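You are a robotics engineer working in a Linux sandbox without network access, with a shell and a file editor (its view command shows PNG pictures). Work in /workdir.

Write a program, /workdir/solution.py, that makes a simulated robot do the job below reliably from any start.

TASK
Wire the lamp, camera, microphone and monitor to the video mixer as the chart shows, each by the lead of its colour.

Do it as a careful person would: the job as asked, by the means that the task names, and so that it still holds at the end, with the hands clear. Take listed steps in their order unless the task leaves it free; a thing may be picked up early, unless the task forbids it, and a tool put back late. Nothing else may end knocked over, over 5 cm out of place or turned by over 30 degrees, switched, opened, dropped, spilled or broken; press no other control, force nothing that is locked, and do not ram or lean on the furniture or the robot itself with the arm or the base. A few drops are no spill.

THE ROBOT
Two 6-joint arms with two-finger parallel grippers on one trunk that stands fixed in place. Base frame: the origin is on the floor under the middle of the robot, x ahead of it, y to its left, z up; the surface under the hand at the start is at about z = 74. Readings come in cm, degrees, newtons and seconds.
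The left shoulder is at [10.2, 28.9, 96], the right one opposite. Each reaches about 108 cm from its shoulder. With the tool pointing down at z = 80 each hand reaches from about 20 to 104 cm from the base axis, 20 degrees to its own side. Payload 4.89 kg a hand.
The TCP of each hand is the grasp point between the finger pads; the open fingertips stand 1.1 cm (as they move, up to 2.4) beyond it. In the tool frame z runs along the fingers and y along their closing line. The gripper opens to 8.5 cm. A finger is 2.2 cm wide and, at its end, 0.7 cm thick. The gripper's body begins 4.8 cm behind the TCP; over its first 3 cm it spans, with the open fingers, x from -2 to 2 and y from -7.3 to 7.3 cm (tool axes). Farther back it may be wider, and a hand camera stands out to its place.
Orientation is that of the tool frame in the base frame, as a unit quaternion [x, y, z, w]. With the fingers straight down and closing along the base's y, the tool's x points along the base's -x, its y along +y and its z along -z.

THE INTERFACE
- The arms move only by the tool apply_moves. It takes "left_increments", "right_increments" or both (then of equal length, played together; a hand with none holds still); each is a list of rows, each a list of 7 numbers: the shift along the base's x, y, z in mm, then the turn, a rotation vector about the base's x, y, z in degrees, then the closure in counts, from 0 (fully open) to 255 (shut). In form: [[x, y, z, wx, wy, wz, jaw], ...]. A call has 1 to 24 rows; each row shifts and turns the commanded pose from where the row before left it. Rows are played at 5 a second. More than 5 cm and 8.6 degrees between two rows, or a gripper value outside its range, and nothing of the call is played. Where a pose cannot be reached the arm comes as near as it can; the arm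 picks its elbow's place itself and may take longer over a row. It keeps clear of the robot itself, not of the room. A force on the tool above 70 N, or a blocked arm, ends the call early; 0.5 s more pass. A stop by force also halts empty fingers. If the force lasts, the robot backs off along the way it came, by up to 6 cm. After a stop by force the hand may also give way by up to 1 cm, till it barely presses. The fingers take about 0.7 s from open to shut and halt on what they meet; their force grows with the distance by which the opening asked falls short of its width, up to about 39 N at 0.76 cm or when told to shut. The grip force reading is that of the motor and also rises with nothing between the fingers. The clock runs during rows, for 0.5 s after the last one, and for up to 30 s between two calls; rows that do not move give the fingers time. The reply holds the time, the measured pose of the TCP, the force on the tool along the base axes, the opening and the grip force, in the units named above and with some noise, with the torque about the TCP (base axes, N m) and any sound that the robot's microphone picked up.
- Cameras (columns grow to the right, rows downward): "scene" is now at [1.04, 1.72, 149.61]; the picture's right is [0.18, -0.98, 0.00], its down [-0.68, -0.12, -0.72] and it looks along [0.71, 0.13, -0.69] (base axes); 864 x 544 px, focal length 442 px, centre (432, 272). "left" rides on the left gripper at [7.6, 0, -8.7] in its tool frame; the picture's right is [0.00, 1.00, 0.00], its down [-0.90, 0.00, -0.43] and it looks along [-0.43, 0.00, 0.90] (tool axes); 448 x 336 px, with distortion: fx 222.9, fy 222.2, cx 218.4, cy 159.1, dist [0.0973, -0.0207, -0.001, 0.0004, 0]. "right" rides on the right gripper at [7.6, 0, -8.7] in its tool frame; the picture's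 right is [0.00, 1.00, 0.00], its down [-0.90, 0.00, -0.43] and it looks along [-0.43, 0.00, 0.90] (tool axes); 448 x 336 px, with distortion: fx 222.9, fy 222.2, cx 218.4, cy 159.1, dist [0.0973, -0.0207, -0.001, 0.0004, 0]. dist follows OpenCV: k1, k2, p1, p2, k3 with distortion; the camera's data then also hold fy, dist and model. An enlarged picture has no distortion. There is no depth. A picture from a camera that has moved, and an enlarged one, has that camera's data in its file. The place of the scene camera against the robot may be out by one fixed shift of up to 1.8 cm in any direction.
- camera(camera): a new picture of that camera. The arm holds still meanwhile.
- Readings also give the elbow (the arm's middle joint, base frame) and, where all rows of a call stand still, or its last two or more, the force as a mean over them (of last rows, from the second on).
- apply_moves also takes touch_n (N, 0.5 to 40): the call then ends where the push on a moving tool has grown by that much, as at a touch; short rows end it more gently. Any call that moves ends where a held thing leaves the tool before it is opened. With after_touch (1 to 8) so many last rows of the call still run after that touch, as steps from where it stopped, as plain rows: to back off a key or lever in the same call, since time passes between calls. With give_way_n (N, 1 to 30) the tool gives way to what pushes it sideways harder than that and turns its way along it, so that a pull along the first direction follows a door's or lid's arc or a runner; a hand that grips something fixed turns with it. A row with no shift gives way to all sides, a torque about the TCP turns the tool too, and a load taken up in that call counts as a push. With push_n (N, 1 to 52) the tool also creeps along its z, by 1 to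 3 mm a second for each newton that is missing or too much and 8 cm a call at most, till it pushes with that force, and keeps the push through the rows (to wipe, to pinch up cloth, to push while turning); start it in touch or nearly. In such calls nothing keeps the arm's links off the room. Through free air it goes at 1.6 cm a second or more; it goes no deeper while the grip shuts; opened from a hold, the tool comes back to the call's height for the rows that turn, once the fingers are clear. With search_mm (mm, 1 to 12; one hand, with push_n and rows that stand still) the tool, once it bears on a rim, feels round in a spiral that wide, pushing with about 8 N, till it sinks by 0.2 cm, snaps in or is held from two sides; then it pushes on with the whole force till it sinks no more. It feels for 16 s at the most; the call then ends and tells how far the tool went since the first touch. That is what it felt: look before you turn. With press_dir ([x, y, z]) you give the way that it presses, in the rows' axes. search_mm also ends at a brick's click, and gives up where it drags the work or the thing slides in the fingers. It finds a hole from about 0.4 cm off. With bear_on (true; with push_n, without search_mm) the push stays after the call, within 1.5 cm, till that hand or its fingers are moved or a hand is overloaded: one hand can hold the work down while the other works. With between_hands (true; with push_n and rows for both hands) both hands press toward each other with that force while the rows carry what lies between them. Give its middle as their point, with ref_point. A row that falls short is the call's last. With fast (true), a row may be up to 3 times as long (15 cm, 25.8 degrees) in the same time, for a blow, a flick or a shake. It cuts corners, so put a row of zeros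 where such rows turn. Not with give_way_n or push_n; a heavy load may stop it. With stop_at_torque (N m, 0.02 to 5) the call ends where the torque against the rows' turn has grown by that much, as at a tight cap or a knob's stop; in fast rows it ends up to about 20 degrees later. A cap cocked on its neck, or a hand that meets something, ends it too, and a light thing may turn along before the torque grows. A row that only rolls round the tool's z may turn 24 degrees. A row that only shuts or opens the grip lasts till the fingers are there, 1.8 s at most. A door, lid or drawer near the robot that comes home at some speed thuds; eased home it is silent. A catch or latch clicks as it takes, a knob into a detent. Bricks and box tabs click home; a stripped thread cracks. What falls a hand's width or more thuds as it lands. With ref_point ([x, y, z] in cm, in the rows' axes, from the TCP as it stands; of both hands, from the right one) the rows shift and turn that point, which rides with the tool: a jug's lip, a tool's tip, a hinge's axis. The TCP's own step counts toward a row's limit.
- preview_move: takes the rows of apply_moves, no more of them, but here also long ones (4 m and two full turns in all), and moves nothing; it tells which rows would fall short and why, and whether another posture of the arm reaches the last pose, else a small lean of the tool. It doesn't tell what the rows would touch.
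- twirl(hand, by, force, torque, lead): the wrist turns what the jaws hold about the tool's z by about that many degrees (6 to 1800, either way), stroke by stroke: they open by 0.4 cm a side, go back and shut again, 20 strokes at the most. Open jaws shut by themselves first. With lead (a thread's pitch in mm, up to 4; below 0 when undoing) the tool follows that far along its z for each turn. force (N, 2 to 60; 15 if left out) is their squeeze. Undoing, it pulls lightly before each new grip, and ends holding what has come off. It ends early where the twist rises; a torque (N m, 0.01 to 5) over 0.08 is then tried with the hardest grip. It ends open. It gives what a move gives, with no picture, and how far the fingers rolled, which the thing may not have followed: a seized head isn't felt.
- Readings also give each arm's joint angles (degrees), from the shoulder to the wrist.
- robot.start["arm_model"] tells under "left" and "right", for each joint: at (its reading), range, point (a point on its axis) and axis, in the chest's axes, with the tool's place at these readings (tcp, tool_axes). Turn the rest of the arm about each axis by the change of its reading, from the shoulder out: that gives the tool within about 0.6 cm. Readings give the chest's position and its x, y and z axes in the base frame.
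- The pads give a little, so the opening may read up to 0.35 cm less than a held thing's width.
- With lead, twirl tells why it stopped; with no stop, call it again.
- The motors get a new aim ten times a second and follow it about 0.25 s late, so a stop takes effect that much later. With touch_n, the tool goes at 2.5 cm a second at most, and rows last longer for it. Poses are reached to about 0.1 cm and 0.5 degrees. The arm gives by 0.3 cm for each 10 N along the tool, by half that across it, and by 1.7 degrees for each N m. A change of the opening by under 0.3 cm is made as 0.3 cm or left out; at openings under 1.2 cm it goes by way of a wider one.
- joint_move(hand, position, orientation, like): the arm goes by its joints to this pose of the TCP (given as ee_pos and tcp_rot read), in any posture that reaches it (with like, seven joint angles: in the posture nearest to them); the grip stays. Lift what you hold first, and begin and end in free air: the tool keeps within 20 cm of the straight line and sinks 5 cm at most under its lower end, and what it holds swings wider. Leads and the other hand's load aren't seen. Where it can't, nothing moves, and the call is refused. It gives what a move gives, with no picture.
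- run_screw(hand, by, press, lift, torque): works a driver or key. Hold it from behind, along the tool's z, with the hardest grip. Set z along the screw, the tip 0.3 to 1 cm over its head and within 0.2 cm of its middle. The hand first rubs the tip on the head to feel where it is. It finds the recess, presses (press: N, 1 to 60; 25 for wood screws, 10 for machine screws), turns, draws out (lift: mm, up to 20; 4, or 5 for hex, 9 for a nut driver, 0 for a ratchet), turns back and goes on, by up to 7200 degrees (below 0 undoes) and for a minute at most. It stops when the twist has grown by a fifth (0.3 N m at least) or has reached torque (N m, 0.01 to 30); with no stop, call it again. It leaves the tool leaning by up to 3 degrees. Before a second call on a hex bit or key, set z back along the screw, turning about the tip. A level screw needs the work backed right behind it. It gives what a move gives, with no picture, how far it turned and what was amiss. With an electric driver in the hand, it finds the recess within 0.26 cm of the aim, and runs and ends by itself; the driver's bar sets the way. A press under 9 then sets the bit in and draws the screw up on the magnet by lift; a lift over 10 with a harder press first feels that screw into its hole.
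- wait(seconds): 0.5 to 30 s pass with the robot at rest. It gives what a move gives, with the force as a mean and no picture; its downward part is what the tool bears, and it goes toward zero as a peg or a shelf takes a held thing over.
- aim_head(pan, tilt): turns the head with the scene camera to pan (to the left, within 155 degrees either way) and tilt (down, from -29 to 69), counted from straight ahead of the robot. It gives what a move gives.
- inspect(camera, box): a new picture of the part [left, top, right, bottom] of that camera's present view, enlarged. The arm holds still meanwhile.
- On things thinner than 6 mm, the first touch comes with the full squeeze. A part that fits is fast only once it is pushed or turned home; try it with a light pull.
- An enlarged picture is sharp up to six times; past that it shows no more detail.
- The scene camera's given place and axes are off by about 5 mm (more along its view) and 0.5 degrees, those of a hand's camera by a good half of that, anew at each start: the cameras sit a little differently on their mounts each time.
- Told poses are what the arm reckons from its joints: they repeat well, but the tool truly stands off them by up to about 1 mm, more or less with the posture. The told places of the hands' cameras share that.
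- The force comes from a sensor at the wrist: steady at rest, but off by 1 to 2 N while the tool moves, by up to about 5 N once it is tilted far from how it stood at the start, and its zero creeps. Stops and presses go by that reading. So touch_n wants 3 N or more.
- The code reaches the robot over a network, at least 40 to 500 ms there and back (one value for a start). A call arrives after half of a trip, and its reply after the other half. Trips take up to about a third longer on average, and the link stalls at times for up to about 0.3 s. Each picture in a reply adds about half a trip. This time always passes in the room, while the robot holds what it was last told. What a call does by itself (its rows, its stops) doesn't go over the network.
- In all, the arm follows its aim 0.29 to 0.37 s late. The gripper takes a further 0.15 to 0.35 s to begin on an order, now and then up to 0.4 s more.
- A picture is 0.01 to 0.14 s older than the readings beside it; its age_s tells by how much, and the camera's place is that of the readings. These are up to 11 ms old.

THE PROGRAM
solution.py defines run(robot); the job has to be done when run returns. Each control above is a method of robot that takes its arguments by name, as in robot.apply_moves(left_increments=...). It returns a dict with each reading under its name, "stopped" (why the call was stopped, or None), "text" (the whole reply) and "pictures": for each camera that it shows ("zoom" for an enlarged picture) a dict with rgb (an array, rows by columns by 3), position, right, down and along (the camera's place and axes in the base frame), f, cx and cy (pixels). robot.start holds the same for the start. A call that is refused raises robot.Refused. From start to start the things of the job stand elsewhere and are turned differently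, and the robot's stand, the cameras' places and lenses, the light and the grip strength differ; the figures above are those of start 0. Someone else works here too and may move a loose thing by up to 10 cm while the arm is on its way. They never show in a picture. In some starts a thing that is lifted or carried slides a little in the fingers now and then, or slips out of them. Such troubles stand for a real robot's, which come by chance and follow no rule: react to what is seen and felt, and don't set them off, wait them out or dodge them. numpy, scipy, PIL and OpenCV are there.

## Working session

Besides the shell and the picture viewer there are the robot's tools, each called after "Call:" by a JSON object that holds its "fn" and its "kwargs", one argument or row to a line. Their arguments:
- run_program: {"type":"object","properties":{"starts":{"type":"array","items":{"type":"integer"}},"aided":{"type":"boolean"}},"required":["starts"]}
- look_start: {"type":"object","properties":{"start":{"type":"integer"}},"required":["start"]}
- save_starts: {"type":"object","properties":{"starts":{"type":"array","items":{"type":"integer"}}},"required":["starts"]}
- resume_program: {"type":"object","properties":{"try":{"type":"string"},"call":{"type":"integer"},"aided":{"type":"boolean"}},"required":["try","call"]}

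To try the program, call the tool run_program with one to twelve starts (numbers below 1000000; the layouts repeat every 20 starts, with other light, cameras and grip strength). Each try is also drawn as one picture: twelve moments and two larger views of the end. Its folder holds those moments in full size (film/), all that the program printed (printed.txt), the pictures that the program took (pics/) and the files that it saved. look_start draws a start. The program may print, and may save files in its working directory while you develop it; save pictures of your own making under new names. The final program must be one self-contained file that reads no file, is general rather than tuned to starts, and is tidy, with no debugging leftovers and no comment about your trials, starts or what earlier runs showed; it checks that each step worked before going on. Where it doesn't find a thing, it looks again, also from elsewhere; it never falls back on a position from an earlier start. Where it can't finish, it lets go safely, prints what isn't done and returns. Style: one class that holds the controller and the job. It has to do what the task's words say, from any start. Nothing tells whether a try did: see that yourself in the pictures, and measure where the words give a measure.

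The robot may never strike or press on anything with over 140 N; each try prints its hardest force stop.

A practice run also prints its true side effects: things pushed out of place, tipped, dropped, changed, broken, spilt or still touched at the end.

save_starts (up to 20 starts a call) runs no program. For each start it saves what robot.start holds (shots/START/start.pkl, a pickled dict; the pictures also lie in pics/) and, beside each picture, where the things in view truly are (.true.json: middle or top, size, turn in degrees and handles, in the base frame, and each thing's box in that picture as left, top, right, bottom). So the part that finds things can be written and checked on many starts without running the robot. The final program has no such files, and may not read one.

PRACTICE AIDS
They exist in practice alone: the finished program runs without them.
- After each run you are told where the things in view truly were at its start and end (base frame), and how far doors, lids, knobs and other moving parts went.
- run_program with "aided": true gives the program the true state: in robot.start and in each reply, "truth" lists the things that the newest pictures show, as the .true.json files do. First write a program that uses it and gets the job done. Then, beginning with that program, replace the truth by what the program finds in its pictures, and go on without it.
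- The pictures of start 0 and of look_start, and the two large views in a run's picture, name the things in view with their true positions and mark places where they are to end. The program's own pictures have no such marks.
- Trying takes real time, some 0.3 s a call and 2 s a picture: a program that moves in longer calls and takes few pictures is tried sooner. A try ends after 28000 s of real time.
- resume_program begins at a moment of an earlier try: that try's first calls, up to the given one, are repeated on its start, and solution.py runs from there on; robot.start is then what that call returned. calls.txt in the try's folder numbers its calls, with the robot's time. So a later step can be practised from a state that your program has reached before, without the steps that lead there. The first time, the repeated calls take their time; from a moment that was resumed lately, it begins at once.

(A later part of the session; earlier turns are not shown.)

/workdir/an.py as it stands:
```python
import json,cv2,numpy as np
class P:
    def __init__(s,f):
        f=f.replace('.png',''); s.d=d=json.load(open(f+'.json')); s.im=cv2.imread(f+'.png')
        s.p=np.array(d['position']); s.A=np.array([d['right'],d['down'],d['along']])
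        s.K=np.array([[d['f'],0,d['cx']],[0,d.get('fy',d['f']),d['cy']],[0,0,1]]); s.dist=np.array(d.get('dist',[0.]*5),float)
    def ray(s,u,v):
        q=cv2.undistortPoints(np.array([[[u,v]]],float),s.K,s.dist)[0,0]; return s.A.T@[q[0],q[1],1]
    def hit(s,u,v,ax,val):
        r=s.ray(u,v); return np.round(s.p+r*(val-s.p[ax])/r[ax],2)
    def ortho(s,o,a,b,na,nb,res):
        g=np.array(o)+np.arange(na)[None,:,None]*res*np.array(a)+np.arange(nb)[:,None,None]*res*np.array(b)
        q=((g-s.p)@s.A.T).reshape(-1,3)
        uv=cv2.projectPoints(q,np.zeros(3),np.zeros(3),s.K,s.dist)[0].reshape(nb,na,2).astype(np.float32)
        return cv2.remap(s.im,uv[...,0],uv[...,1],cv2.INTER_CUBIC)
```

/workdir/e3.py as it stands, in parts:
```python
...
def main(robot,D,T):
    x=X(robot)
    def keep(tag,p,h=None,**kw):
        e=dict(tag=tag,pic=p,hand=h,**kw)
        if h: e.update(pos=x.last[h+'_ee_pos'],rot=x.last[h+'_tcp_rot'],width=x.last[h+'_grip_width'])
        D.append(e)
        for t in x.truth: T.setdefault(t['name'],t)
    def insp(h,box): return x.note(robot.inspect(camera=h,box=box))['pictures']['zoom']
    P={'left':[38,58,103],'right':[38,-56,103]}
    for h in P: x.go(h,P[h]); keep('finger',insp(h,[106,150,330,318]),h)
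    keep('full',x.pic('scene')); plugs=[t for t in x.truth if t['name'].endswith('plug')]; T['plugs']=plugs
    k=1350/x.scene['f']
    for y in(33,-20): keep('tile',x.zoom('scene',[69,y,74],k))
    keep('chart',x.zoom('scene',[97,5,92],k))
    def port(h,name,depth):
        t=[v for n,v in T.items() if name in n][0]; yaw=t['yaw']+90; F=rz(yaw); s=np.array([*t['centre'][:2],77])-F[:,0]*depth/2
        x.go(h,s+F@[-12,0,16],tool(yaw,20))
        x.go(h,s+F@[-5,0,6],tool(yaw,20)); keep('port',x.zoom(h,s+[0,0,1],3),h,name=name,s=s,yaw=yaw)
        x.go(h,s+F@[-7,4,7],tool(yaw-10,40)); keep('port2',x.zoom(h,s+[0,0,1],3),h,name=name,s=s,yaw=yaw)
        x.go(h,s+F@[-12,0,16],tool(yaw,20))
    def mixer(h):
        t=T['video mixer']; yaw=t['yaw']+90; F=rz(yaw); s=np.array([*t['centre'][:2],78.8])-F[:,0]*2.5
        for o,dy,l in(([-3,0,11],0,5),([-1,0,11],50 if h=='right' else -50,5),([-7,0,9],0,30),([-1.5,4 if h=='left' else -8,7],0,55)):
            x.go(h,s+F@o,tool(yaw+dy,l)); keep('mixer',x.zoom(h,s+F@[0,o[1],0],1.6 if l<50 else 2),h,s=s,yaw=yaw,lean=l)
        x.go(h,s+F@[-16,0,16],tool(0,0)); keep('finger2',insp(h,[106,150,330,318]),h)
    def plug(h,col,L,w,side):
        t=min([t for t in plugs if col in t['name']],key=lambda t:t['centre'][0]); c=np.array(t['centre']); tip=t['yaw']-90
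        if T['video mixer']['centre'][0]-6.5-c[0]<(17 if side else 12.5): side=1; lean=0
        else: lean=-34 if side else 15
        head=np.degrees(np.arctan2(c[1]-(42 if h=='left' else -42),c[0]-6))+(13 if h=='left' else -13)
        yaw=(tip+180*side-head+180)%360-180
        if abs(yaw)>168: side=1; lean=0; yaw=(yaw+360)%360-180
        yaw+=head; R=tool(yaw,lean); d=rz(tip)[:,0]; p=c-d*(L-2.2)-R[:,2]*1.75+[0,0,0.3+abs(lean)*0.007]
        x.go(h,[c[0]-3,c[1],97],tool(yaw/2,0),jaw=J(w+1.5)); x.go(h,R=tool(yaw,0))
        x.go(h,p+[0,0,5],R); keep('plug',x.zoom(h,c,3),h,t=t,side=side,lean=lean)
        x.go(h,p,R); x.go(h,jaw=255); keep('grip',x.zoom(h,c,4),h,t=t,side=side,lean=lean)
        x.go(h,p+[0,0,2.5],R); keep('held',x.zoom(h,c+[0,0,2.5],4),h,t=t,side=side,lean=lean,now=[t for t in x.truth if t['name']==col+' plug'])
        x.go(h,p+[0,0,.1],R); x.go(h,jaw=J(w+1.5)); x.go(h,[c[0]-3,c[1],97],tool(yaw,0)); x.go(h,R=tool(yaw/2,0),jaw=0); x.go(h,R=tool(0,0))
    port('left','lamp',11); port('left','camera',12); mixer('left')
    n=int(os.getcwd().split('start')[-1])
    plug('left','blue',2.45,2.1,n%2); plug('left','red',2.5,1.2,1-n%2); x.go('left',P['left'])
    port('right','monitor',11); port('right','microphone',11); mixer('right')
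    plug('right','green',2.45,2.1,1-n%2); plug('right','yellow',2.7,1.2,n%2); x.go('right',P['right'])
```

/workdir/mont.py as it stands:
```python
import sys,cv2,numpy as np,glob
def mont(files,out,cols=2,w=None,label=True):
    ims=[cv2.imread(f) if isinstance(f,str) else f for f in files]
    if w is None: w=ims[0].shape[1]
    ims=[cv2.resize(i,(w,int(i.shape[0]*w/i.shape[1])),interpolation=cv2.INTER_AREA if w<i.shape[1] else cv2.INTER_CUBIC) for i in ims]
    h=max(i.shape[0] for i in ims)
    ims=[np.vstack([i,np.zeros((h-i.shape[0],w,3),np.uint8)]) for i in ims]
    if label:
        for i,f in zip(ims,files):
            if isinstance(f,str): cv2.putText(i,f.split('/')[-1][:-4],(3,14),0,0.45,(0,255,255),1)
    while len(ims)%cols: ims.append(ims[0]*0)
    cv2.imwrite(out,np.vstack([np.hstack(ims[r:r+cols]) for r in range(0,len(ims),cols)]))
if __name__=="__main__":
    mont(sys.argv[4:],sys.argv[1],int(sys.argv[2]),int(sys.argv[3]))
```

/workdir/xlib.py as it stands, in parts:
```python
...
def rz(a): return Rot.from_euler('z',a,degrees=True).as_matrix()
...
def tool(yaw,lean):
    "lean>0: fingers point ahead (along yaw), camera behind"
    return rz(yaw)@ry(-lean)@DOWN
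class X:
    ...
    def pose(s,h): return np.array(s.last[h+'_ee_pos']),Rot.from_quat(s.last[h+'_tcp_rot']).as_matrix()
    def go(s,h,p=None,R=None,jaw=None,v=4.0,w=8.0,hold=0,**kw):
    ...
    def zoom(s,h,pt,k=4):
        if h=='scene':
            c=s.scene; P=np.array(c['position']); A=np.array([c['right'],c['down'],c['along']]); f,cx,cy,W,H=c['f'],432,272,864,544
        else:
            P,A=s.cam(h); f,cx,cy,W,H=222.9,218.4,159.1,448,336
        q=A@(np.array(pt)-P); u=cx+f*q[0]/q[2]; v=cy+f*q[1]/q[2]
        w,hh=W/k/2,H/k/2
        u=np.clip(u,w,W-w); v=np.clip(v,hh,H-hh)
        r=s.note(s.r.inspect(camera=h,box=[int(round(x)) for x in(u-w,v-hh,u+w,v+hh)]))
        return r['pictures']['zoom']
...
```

```bash
cd /workdir && cat > t1.py <<'EOF'
from an import *; from xlib import rz; from mont import mont
p=P('runs/008_start10/pics/026_zoom'); F=rz(5); c=np.array([82.6,5.4,78.8]); res=0.025
a=p.ortho(c+F@[7.5,12,0],-F[:,1],-F[:,0],960,600,res)
p=P('runs/011_start210/pics/009_zoom'); t=np.radians(12); up=np.array([np.sin(t),0,np.cos(t)])
b=p.ortho(np.array([93.,5.5,74])+[0,24,0]+up*36,[0,-1,0],-up,960,760,.05)
for im in(a,b):
    for x in range(0,960,40): im[:8,x]=(0,0,255); 
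    for y in range(0,len(im),40): im[y,:8]=(0,0,255)
mont([a,b],'my/a.png',2)
EOF
python3 t1.py
```

```text
(no output)
```

View /workdir/my/a.png

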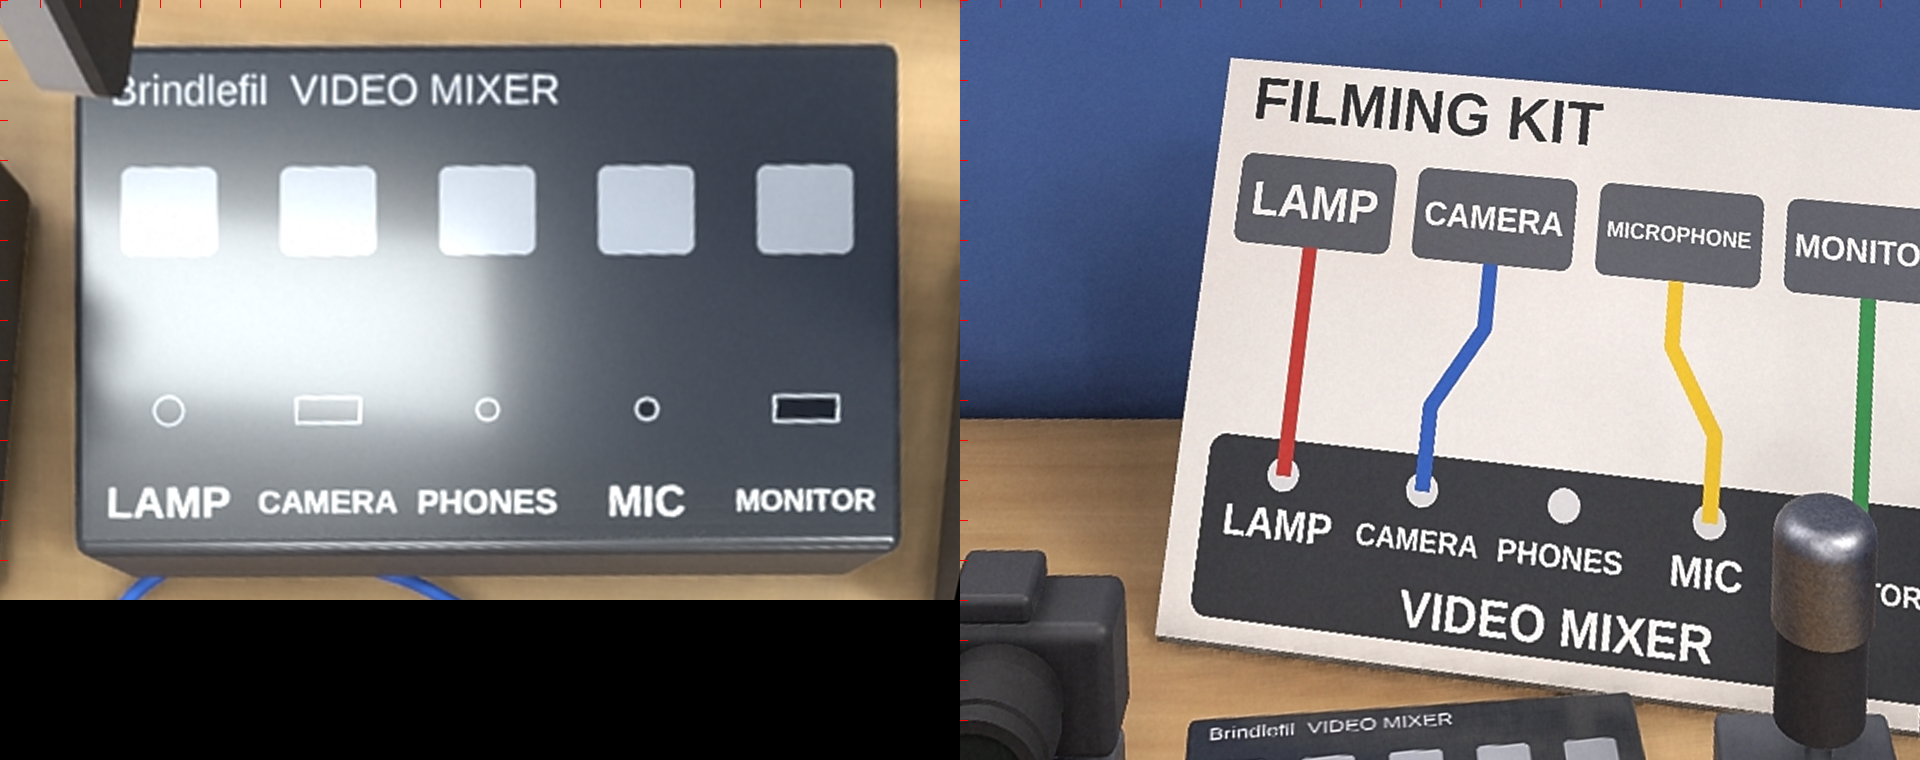

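```bash
mkdir -p /workdir/src && cd /workdir && cat > src/a_geometry.py <<'EOF'
"""Wires the lamp, camera, microphone and monitor to the video mixer.

Lengths are in cm, angles in degrees, forces in newtons, places in the base frame.
"""
from functools import lru_cache
from itertools import product
from types import SimpleNamespace as Record

import cv2
import numpy as np
from scipy import ndimage
from scipy.optimize import linear_sum_assignment, minimize
from scipy.spatial.transform import Rotation

UP = np.array([0.0, 0.0, 1.0])


# ---------------------------------------------------------------- geometry

def about_z(angle):
    c, s = np.cos(np.radians(angle)), np.sin(np.radians(angle))
    return np.array([[c, -s, 0], [s, c, 0], [0, 0, 1]])


def about_y(angle):
    c, s = np.cos(np.radians(angle)), np.sin(np.radians(angle))
    return np.array([[c, 0, s], [0, 1, 0], [-s, 0, c]])


def heading(angle):
    return about_z(angle)[:, 0]


def bearing(vector):
    return np.degrees(np.arctan2(vector[1], vector[0]))


def wrap(angle):
    return (angle + 180) % 360 - 180


def length(vector):
    return np.linalg.norm(vector, axis=-1)


def unit(vector):
    return vector / length(vector)


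def climb(score, start, steps):
    """The parameters near start that maximise score, and that score."""
    start, steps = np.asarray(start, float), np.asarray(steps, float)
    steps = np.diag(steps)[steps != 0] if steps.ndim == 1 else steps
    count = len(steps)
    options = dict(initial_simplex=np.vstack([np.zeros(count), np.eye(count)]),
                   xatol=0.02, fatol=1.0, maxfev=120 * count)
    best = minimize(lambda k: -score(start + k @ steps), np.zeros(count), method="Nelder-Mead", options=options)
    return start + best.x @ steps, -best.fun


EOF
cat > src/b_plates.py <<'EOF'
# ---------------------------------------------------------------- pictures

def make_view(picture, position, axes):
    """A picture with the camera's place and its right, down and along axes as rows."""
    lens = np.array([[picture["f"], 0, picture["cx"]],
                     [0, picture.get("fy") or picture["f"], picture["cy"]], [0, 0, 1]])
    rgb = np.asarray(picture["rgb"], np.float32)
    return Record(rgb=rgb, white=np.sqrt(rgb.min(axis=2)), position=np.asarray(position, float),
                  matrix=lens @ np.asarray(axes, float), f=picture["f"])


def project(view, points):
    seen = (np.asarray(points) - view.position) @ view.matrix.T
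    return seen[..., :2] / seen[..., 2:]


def sample(image, pixels):
    return ndimage.map_coordinates(image, [pixels[..., 1], pixels[..., 0]], order=1, mode="nearest")


def slide_to_height(view, point, height):
    """Where the camera's ray through point meets the given height."""
    ray = point - view.position
    return view.position + ray * (height - view.position[2]) / ray[2]


def rectify(view, image, corner, right, down, size, cell, border=cv2.BORDER_REPLICATE):
    """The image as it would lie on a plane, in cells counted from corner."""
    mapping = view.matrix @ np.column_stack([right * cell, down * cell, corner - view.position])
    shrink = view.f * cell / length(corner - view.position)
    if shrink > 1.5:
        image = cv2.GaussianBlur(image, (0, 0), 0.35 * shrink)
    return cv2.warpPerspective(image, mapping, tuple(int(n) for n in size),
                               flags=cv2.INTER_LINEAR | cv2.WARP_INVERSE_MAP, borderMode=border)


# ---------------------------------------------------------------- printed faces
# A face carries marks (shape, right, up, size) and has a pose (x, y, z, yaw).

def arc(first, last):
    return tuple(v for a in np.radians(np.linspace(first, last, 16))
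                 for v in (39 + 27 * np.cos(a), 34.5 + 29 * np.sin(a)))


# Advance and strokes of bold capitals, in hundredths of the type size.
LETTERS = {
    "A": (72, (9, 6, 33, 63, 39, 63, 63, 6), (20, 23, 52, 23)),
    "C": (72, arc(32, 328)),
    "E": (67, (57, 63, 14, 63, 14, 6, 58, 6), (14, 35, 54, 35)),
    "H": (72, (14, 6, 14, 63), (58, 6, 58, 63), (14, 35, 58, 35)),
    "I": (28, (14, 6, 14, 63)),
    "L": (61, (14, 63, 14, 6, 53, 6)),
    "M": (83, (13, 6, 13, 63, 22, 63, 41.5, 6, 61, 63, 70, 63, 70, 6)),
    "N": (72, (13, 6, 13, 63, 18, 63, 54, 6, 59, 6, 59, 63)),
    "O": (78, arc(0, 360)),
    "P": (67, (14, 6, 14, 63, 42, 63, 52, 58, 56, 47, 52, 35, 42, 30, 14, 30)),
    "R": (72, (14, 6, 14, 63, 46, 63, 56, 58, 59, 48, 55, 37, 45, 32, 14, 32), (43, 32, 61, 6)),
    "S": (67, (54, 53, 46, 62, 33, 64, 19, 61, 13, 51, 19, 41, 48, 30, 56, 20, 50, 9, 34, 5, 19, 8, 10, 18)),
    "T": (61, (6, 63, 55, 63), (30.5, 63, 30.5, 6)),
}


def label(word, right, up, size, widest):
    """The mark for a word, set smaller where it would grow wider than widest."""
    return word, right, up, min(size, 100 * widest / sum(LETTERS[c][0] for c in word))


def strokes(shape, right, up, size):
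    """The lines of a mark as (points, thickness); thickness 0 fills them."""
    square = np.array([(-1, -1), (1, -1), (1, 1), (-1, 1), (-1, -1)]) / 2
    if shape == "block":
        lines = [(square * size, 0)]
    elif shape == "slot":
        lines = [(square * size, 0.07)]
    elif shape == "ring":
        lines = [(np.array([heading(a)[:2] for a in range(0, 361, 20)]) * size / 2, 0.07)]
    else:
        lines, pen = [], -sum(LETTERS[c][0] for c in shape) / 2
        for advance, *paths in (LETTERS[c] for c in shape):
            lines += [((np.reshape(p, (-1, 2)) + (pen, -34.5)) * size / 100, 0.13 * size) for p in paths]
            pen += advance
    return [(points + (right, up), thickness) for points, thickness in lines]


def band_pass(image):
    return cv2.GaussianBlur(image, (0, 0), 0.9) - cv2.GaussianBlur(image, (0, 0), 3.5)


@lru_cache(maxsize=None)
def stencil(marks, cell):
    """How the marks should look in cells of this size, and the (right, up) of the first cell."""
    lines = [line for mark in marks for line in strokes(*mark)]
    points = np.vstack([p for p, _ in lines])
    low, high = points.min(axis=0) - 0.45, points.max(axis=0) + 0.45
    columns, rows = np.ceil((high - low) / cell).astype(int)
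    fine = 8
    canvas = np.zeros((rows * fine, columns * fine), np.uint8)
    for points, thickness in lines:
        pixels = (points - (low[0], high[1])) * (1, -1) * fine / cell + (fine - 1) / 2
        pixels = [np.round(pixels * 16).astype(np.int32)]
        if thickness:
            cv2.polylines(canvas, pixels, False, 255, max(1, round(thickness * fine / cell)), shift=4)
        else:
            cv2.fillPoly(canvas, pixels, 255, shift=4)
    pattern = band_pass(cv2.resize(canvas, (columns, rows), interpolation=cv2.INTER_AREA).astype(np.float32))
    return pattern - pattern.mean(), (low[0], high[1])


def face_axes(face, pose):
    """The right and up directions on a face."""
    turn = about_z(pose[3])
    return -turn[:, 1], turn @ about_y(-face.slope)[:, 0]


def match_marks(view, face, marks, pose, cell, reach=0.0):
    """Slides the marks in their plane by up to reach: the best likeness and the face's origin there."""
    pattern, (left, top) = stencil(marks, cell)
    right, up = face_axes(face, pose)
    extra = int(reach / cell)
    corner = pose[:3] + right * (left - extra * cell) + up * (top + extra * cell)
    seen = rectify(view, view.white, corner, right, -up, np.add(pattern.shape[::-1], 2 * extra), cell)
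    seen = band_pass(seen) * face.ink
    seen /= np.sqrt(cv2.GaussianBlur(seen * seen, (0, 0), 5) + 0.15 ** 2)
    energy = cv2.boxFilter(seen * seen, -1, pattern.shape[::-1], anchor=(0, 0), normalize=False)
    likeness = cv2.matchTemplate(seen, pattern / np.linalg.norm(pattern), cv2.TM_CCORR)
    likeness /= np.sqrt(np.maximum(energy[:2 * extra + 1, :2 * extra + 1], 0.02 * pattern.size))
    _, best, _, (column, row) = cv2.minMaxLoc(likeness)
    return best, pose[:3] + (right * (column - extra) - up * (row - extra)) * cell


def fit_face(views, face, marks, pose, cell, free=(1, 1, 0, 1)):
    """Refines a face's pose; free scales the steps across, toward the camera, along its ray and in yaw."""
    ray = unit(pose[:3] - views[0].position)
    steps = np.array([[*heading(pose[3] + 90) * cell, 0], [*heading(pose[3]) * cell, 0],
                      [*ray * 3 * cell, 0], [0, 0, 0, 1.5]])
    steps = np.array([step * k for step, k in zip(steps, free) if k])
    return climb(lambda p: np.mean([match_marks(v, face, marks, p, cell)[0] for v in views]), pose, steps)


def find_face(views, face, guesses, cell, reach):
    """Looks for a face around each guessed pose: the best pose and its likeness."""
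    found = []
    for view, guess in product(views, guesses):
        margin = reach * view.f / length(guess[:3] - view.position) / 2
        pixel = project(view, guess[:3])
        if np.all(pixel > -margin) and np.all(pixel < np.add(view.white.shape[::-1], margin)):
            likeness, place = match_marks(view, face, face.marks, guess, cell, reach)
            found.append((likeness, view, np.append(slide_to_height(view, place, guess[2]), guess[3])))
    found.sort(key=lambda f: -f[0])
    fits = [fit_face([view], face, face.marks, pose, cell) for _, view, pose in found[:3]]
    return max(fits, key=lambda f: f[1], default=(None, 0.0))


EOF
cat > src/c_kit.py <<'EOF'
# ---------------------------------------------------------------- the kit

FLAT = Record(width=2.1, tip=0.9, tip_size=(1.4, 0.45), socket=("slot", (1.62, 0.67)))
BARREL = Record(width=1.2, tip=1.0, tip_size=(0.55, 0.55), socket=("ring", 0.76))
JACK = Record(width=1.2, tip=1.4, tip_size=(0.35, 0.35), socket=("ring", 0.56))


def socket_mark(plug, right=0.0):
    return plug.socket[0], right, 0.0, plug.socket[1]


def describe_device(word, title, plug, depth, width, span):
    """A device's frame has its origin in the socket; boxes are (low, high) corners in that frame."""
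    return Record(word=word, title=title, plug=plug, slope=90, ink=1, height=3.0,
                  marks=(label(word, 0.0, 2.2, 1.57, 8.0), socket_mark(plug)),
                  boxes=np.array([[(0, -width / 2, -3), (depth, width / 2, 3.2)],
                                  [(2.4, -span / 2, 3.2), (depth, span / 2, 17.6)]]))


DEVICES = (describe_device("LAMP", "LAMP", BARREL, 11, 8, 10),
           describe_device("CAMERA", "CAMERA", FLAT, 12, 10, 11.5),
           describe_device("MIC", "MICROPHONE", JACK, 11, 8, 4.5),
           describe_device("MONITOR", "MONITOR", FLAT, 11, 10, 15))
PORT_PLACES = (-8.0, -4.0, 0.0, 4.0, 8.0)
MIXER = Record(word="MIXER", slope=0, ink=1, height=4.8,
               marks=tuple(("block", right, 4.97, (2.43, 2.25)) for right in PORT_PLACES),
               boxes=np.array([[(-3.7, -10.5, -4.8), (9.3, 10.5, 0)]]))
CHART_PLACES = (-14.25, -4.75, 4.75, 14.25)
CHART = Record(word="CHART", slope=78, ink=-1, height=22.0,
               marks=tuple(("block", right, 0.0, (8.2, 4.6)) for right in CHART_PLACES),
               boxes=np.array([[(-4.5, -21, -22), (8, 21, 8)]]))


EOF
cat > lib.py <<'EOF'
import glob,json,pickle,time
for _f in sorted(glob.glob('/workdir/src/*.py')): exec(compile(open(_f).read(),_f,'exec'))
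from mont import mont
def V(p):
    if isinstance(p,str):
        f=p.replace('.png',''); p=json.load(open(f+'.json')); p['rgb']=cv2.imread(f+'.png')[...,::-1]
    return make_view(p,p['position'],[p['right'],p['down'],p['along']])
def bgr(v): return np.ascontiguousarray(np.clip(v.rgb if hasattr(v,'rgb') else v,0,255).astype(np.uint8)[...,::-1])
np.set_printoptions(precision=2,suppress=True,linewidth=200)
EOF
cat > t1.py <<'EOF'
from lib import *
for n in range(200,212):
    vs=[V(f) for f in sorted(glob.glob(f'runs/011_start{n}/pics/*zoom.png'))[2:]]; t=time.time(); s=''
    for d in (*DEVICES,MIXER,CHART):
        big=d.word in('MIXER','CHART')
        G=[np.array([x,y,74+d.height,a]) for x in((90,102) if d is CHART else (72,84)) for y in range(-30,50,16) for a in (range(-20,21,5) if big else range(-20,21,10))]
        p,l=find_face(vs,d,G,0.25 if big else 0.12,9)
        s+=' %s %.1f %.1f %.0f (%.2f)'%(d.word[:3],p[0],p[1],p[3],l)
    print(n,s,round(time.time()-t,1))
EOF
python3 t1.py
```

```text
200  LAM 85.7 28.5 2 (0.58) CAM 85.8 27.4 2 (0.80) MIC 86.7 -8.3 1 (0.80) MON 86.8 -20.3 1 (0.77) MIX 92.2 9.0 -6 (0.99) CHA 116.3 9.2 1 (0.73) 2.2
201  LAM 79.2 36.2 11 (0.79) CAM 76.7 23.6 -1 (0.81) MIC 79.7 -12.0 3 (0.77) MON 82.4 -25.2 -14 (0.77) MIX 82.3 5.1 -1 (0.99) CHA 105.6 -3.8 -2 (0.69) 2.0
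202  LAM 83.5 41.2 9 (0.80) CAM 80.3 29.2 -1 (0.75) MIC 80.3 -6.7 1 (0.85) MON 80.3 -18.7 1 (0.72) MIX 85.5 10.1 7 (0.99) CHA 108.4 1.4 2 (0.74) 2.7
203  LAM 74.4 36.5 10 (0.83) CAM 74.8 23.2 -3 (0.80) MIC 75.2 -13.1 2 (0.77) MON 73.9 -25.3 -1 (0.76) MIX 79.0 4.6 3 (0.99) CHA 102.7 1.0 -0 (0.75) 3.2
204  LAM 81.3 35.5 -0 (0.79) CAM 77.5 22.1 2 (0.85) MIC 77.4 -12.4 -3 (0.75) MON 77.0 -25.4 1 (0.75) MIX 81.2 4.2 -1 (0.99) CHA 103.5 -4.1 11 (0.67) 3.2
205  LAM 78.4 36.4 2 (0.84) CAM 82.3 23.7 -2 (0.83) MIC 76.6 -12.6 1 (0.84) MON 76.0 -25.5 2 (0.80) MIX 82.3 4.4 1 (0.99) CHA 105.5 3.8 -0 (0.68) 2.9
206  LAM 75.0 37.9 3 (0.79) CAM 74.0 24.4 2 (0.76) MIC 74.3 -10.7 0 (0.72) MON 76.2 -24.0 2 (0.74) MIX 79.8 6.2 2 (0.98) CHA 102.3 1.4 5 (0.67) 3.3
207  LAM 76.2 31.8 15 (0.82) CAM 78.3 19.5 -3 (0.78) MIC 74.7 -16.4 1 (0.80) MON 74.8 -28.5 1 (0.79) MIX 78.3 1.1 1 (0.99) CHA 102.9 -1.5 0 (0.75) 3.1
208  LAM 82.7 41.5 1 (0.77) CAM 77.8 27.7 2 (0.80) MIC 77.9 -8.3 1 (0.73) MON 81.8 -21.7 2 (0.76) MIX 84.3 9.1 1 (0.96) CHA 105.7 -0.9 1 (0.58) 2.9
209  LAM 80.1 38.1 -1 (0.83) CAM 75.5 24.6 -3 (0.84) MIC 76.5 -12.3 5 (0.82) MON 76.6 -24.9 0 (0.83) MIX 80.9 5.7 1 (0.96) CHA 109.3 -5.0 -0 (0.62) 2.8
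210  LAM 77.8 37.8 16 (0.80) CAM 73.3 24.6 -1 (0.81) MIC 75.1 -11.4 1 (0.78) MON 85.6 -38.6 8 (0.51) MIX 79.1 5.8 5 (0.99) CHA 102.1 -1.9 -10 (0.72) 3.0
211  LAM 79.4 37.4 -4 (0.82) CAM 78.7 23.9 0 (0.82) MIC 79.3 -12.0 0 (0.72) MON 76.6 -25.3 5 (0.78) MIX 81.4 5.4 -0 (0.98) CHA 104.2 6.8 1 (0.64) 2.7
```

```bash
cd /workdir && python3 mont.py my/a.png 3 600 runs/011_start210/pics/008_zoom.png runs/011_start{200,203,205}/pics/002_zoom.png runs/011_start{200,207}/pics/005_zoom.png; cat runs/011_start210/pics/008_zoom.json | tr -d ' \n'; cat runs/011_start210/pics/002_zoom.json | tr -d ' \n'
```

```text
{"position":[0.75,1.55,149.11],"right":[0.1635,-0.9865,0.0],"down":[-0.717,-0.1189,-0.6868],"along":[0.6776,0.1123,-0.7268],"f":1347.4,"cx":-13.1,"cy":201.4,"age_s":0.118}{"position":[30.25,57.99,111.65],"right":[-0.0002,1.0,-0.0018],"down":[0.9012,0.001,0.4335],"along":[0.4335,-0.0015,-0.9012],"f":455.9,"cx":224.7,"cy":18.9,"age_s":0.105}
```

View /workdir/my/a.png

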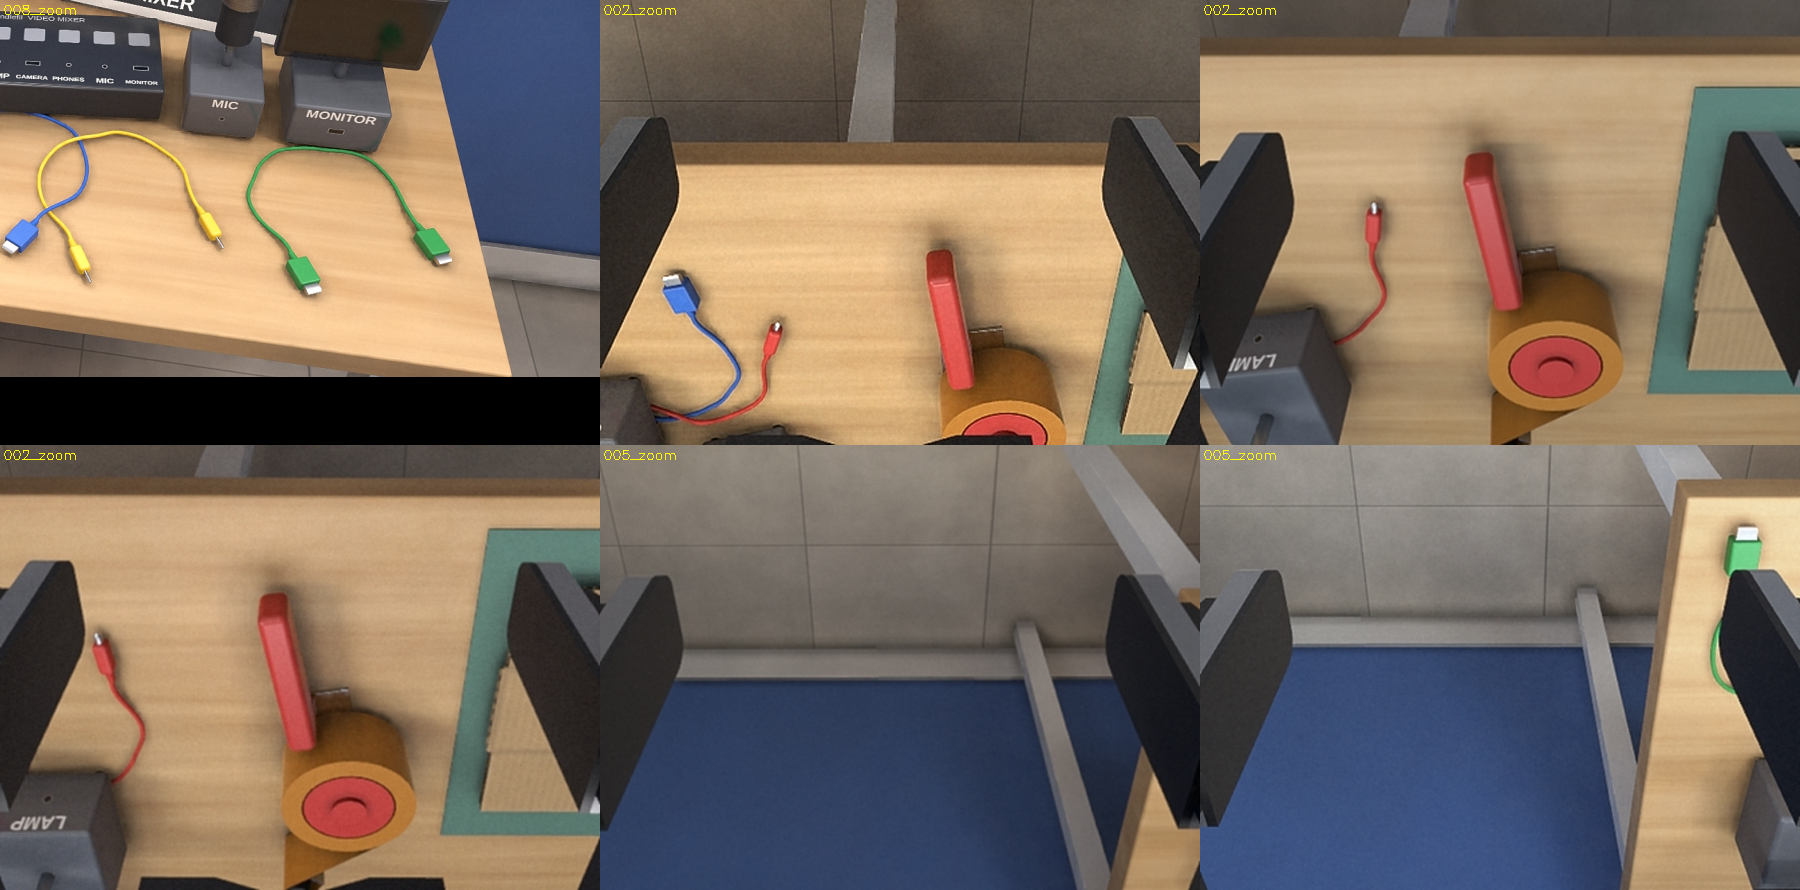

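```bash
cd /workdir && python3 - <<'EOF'
s=open('e3.py').read()
s=s.replace("    for h in P: x.go(h,P[h]); keep('finger',insp(h,[106,150,330,318]),h)\n","    for h in P: x.go(h,P[h])\n")
s=s.replace("for y in(33,-20): keep('tile',x.zoom('scene',[69,y,74],k))","for y in(33,-20): keep('tile',x.zoom('scene',[72,y,74],k*.93))")
s=s.replace("    def port(h,name,depth):\n        t=[v for n,v in T.items() if name in n][0]; yaw=t['yaw']+90; F=rz(yaw); s=np.array([*t['centre'][:2],77])-F[:,0]*depth/2\n",
"""    vs=[make_view(p,p['position'],[p['right'],p['down'],p['along']]) for p in [e['pic'] for e in D[-3:]]]; Q={}
    for d in (*DEVICES,MIXER):
        Q[d.word],l=find_face(vs,d,[np.array([a,y,74+d.height,b]) for a in range(70,92,5) for y in range(-30,50,16) for b in range(-20,21,10)],0.25 if d is MIXER else 0.14,9); print(d.word,Q[d.word],l); assert l>0.65
    def port(h,name,depth):
        s=Q[name.upper()][:3]; yaw=Q[name.upper()][3]; F=rz(yaw)
""")
s=s.replace("t=T['video mixer']; yaw=t['yaw']+90; F=rz(yaw); s=np.array([*t['centre'][:2],78.8])-F[:,0]*2.5","s=Q['MIXER'][:3]; yaw=Q['MIXER'][3]; F=rz(yaw)")
s=s.replace("x.go(h,s+F@[-16,0,16],tool(0,0)); keep('finger2',insp(h,[106,150,330,318]),h)","x.go(h,s+F@[-22,0,10],tool(0,-10)); keep('finger',insp(h,[78,126,358,336]),h)")
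s=s.replace("T['video mixer']['centre'][0]-6.5-c[0]","min(Q[w][0] for w in Q if abs(Q[w][1]-c[1])<16 and w!='MIXER' or w=='MIC')-1-c[0]").replace("'microphone'","'mic'")
open('e3.py','w').write(s)
EOF
cat src/*.py xlib.py e3.py > solution.py
```

```text
(no output)
```

Call:
{"fn": "run_program", "kwargs": {
  "starts": [200,210],
  "aided": true
}}

```text
start 200: the program ran to its end; ended at 145 s after 108 calls; force stops 1, the hardest at 70 N; side effects: none; picture: runs/013_start200/film.png
truly, at the start (base frame, cm): red lead middle [85.6, 35.9, 74.4]; red plug middle [79.4, 46.6, 74.6], turned -107.0 degrees; red plug middle [72.9, 31.3, 74.6], turned -104.0 degrees; blue lead middle [85.8, 35.5, 74.3]; blue plug middle [73.9, 39.4, 74.6], turned -77.0 degrees; blue plug middle [78.1, 25.4, 74.6], turned -69.0 degrees; yellow lead middle [82.7, 13.1, 74.3]; yellow plug middle [72.9, 5.3, 74.6], turned -85.0 degrees; yellow plug middle [71.7, 19.2, 74.6], turned -85.0 degrees; green lead middle [78.7, -7.6, 74.3]; green plug middle [68.1, -13.9, 74.6], turned -94.0 degrees; green plug middle [69.0, 0.1, 74.6], turned -94.0 degrees; video camera middle [91.0, 29.1, 82.1], turned -87.0 degrees; field monitor middle [91.5, -19.0, 83.0], turned -90.0 degrees; desk microphone middle [91.5, -7.0, 84.0], turned -90.0 degrees
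truly, at the end (base frame, cm): red lead middle [85.6, 35.9, 74.4]; red plug middle [79.3, 46.7, 74.6], turned -108.0 degrees; red plug middle [72.9, 31.3, 74.6], turned -104.0 degrees; blue lead middle [85.8, 35.5, 74.3]; blue plug middle [73.9, 39.4, 74.6], turned -77.0 degrees; blue plug middle [78.1, 25.4, 74.6], turned -69.0 degrees; yellow lead middle [82.7, 13.1, 74.3]; yellow plug middle [72.9, 5.3, 74.6], turned -85.0 degrees; yellow plug middle [71.7, 19.2, 74.6], turned -85.0 degrees; green lead middle [78.6, -7.6, 74.3]; green plug middle [68.0, -13.9, 74.6], turned -94.0 degrees; green plug middle [69.0, 0.1, 74.6], turned -94.0 degrees

start 210: the program ran to its end; ended at 138 s after 108 calls; force stops 0; side effects: none; picture: runs/013_start210/film.png
truly, at the start (base frame, cm): red lead middle [70.4, 47.1, 74.3]; red plug middle [58.1, 46.4, 74.6], turned -52.0 degrees; red plug middle [66.6, 35.4, 74.6], turned -52.0 degrees; blue lead middle [70.8, 8.4, 74.3]; blue plug middle [65.3, 19.5, 74.6], turned -119.0 degrees; blue plug middle [58.5, 7.2, 74.6], turned -119.0 degrees; yellow lead middle [68.8, -0.3, 74.4]; yellow plug middle [62.6, -11.3, 74.6], turned -63.0 degrees; yellow plug middle [56.3, 1.2, 74.6], turned -63.0 degrees; green lead middle [70.6, -22.3, 74.3]; green plug middle [64.2, -32.8, 74.6], turned -66.0 degrees; green plug middle [58.5, -20.0, 74.6], turned -66.0 degrees; field monitor middle [81.5, -24.0, 83.0], turned -90.0 degrees; desk microphone middle [81.5, -12.0, 84.0], turned -90.0 degrees; video camera middle [80.1, 24.0, 82.0], turned -90.0 degrees; video mixer middle [82.6, 5.4, 76.4], turned -85.0 degrees
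truly, at the end (base frame, cm): red lead middle [70.4, 47.1, 74.3]; red plug middle [58.0, 46.4, 74.6], turned -52.0 degrees; red plug middle [66.6, 35.4, 74.6], turned -52.0 degrees; blue lead middle [70.8, 8.4, 74.3]; blue plug middle [65.3, 19.5, 74.6], turned -119.0 degrees; blue plug middle [58.5, 7.1, 74.6], turned -118.0 degrees; yellow lead middle [68.8, -0.3, 74.4]; yellow plug middle [62.6, -11.3, 74.6], turned -63.0 degrees; yellow plug middle [56.4, 1.2, 74.6], turned -63.0 degrees; green lead middle [70.6, -22.3, 74.3]; green plug middle [64.2, -32.8, 74.6], turned -66.0 degrees; green plug middle [58.5, -20.0, 74.6], turned -66.0 degrees; brown carton right bottom flap middle [61.5, 81.5, 74.6], turned to -0.0 degrees (shut 90.0, open 0.0)
truly, parts that move: brown carton right bottom flap turns from 90 (shut) to 0 (open) degrees: -0 at the start, -0 to -0 on the way, -0 at the end
```

```bash
cd /workdir && cut -c1-150 runs/013_start2{00,10}/log.txt
```

```text
LAMP [93.90647085 40.62719363 77.         18.88292461] 0.7834984660148621
CAMERA [85.77056948 27.42042476 77.          2.03597544] 0.8016719222068787
MIC [86.71662566 -8.31458726 77.          1.80844093] 0.8382750153541565
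MONITOR [ 86.7760962  -20.33043242  77.           0.59726532] 0.7751200795173645
MIXER [92.18667625  8.95378318 78.8        -6.23660149] 0.9891014099121094
STOP stopped in row 4 (left hand): the force on the tool passed its limit at 70 N (the readings are from after the stop); the commanded pose is now th
off left [-0.99 -0.16  1.41] 0.53 [-5.9, 46.9, 0.0, 75.9, 142.2, 94.2, 11.7]
off left [ 0.06 -0.12 -0.07] 0.26 [11.9, 68.7, 0.0, 18.7, 90.9, 86.6, -44.4]
off right [-0.07  0.13 -0.03] 0.4 [7.0, 43.8, 0.0, 84.7, 148.6, 92.4, 6.3]
off right [ 0.14  0.01 -0.08] 0.32 [17.3, 34.1, 0.0, 84.5, 138.0, 95.0, 14.5]
off right [-2.94 -3.4   0.64] 3.45 [23.6, 76.7, 0.0, 2.5, 86.2, 93.9, 28.0]
off right [-4.72 -3.12  0.43] 45.0 [23.4, 77.5, 0.0, 1.2, 86.0, 93.2, 24.3]
off right [ 0.09 -0.04  0.12] 0.35 [29.1, 62.9, 0.0, 42.8, 130.7, 106.6, 31.9]
off right [-0.03 -0.08 -0.16] 0.06 [9.9, 56.9, 0.0, 55.1, 78.8, 82.3, 11.5]
off right [-2.81 -0.13 10.45] 10.31 [34.3, 72.9, 0.0, 4.6, 73.6, 87.5, -150.7]
off right [-2.47 -0.27 12.61] 8.94 [34.0, 75.2, 0.0, 3.9, 73.8, 86.8, -151.2]
off right [-2.32 -0.39  8.83] 8.24 [33.8, 75.3, 0.0, 5.5, 75.0, 86.6, -151.4]
off right [-2.18 -0.38 10.22] 7.5 [33.5, 77.6, 0.0, 2.1, 73.4, 85.7, -151.7]
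LAMP [77.79691981 37.80983674 77.         15.93187736] 0.7992981672286987
CAMERA [73.31789627 24.63553282 77.         -0.56012541] 0.8092480897903442
MIC [ 75.13416951 -11.40189494  77.           0.61882013] 0.7764851450920105
MONITOR [ 75.17070104 -23.4221222   77.           0.62780012] 0.7559125423431396
MIXER [79.48823346  1.78587015 78.8         5.3782005 ] 0.9363460540771484
off right [-0.17  0.09  0.01] 0.43 [20.4, 49.8, 0.0, 94.2, 197.9, 102.2, 8.4]
off right [ 0.14 -0.02  0.05] 0.44 [25.7, 33.2, 0.0, 83.0, 107.5, 85.9, 25.6]
off right [-0.05  0.08 -0.14] 0.26 [-46.4, -22.4, 0.0, 124.5, 102.0, 89.7, -46.2]
```

```bash
cd /workdir && sed -i 's/for b in range(-20,21,10)\]/for b in range(-20,21,5 if d is MIXER else 10)]/' e3.py && cat src/*.py xlib.py e3.py > solution.py && cat > t2.py <<'EOF'
from lib import *
D=pickle.load(open('runs/013_start210/data.pkl','rb'))['D']
mont([bgr(e['pic']['rgb']) for e in D if e['tag'] in('plug','held','finger') or e['tag']=='mixer' and e['lean']==55],'my/a.png',4,448)
EOF
python3 t2.py
```

```text
(no output)
```

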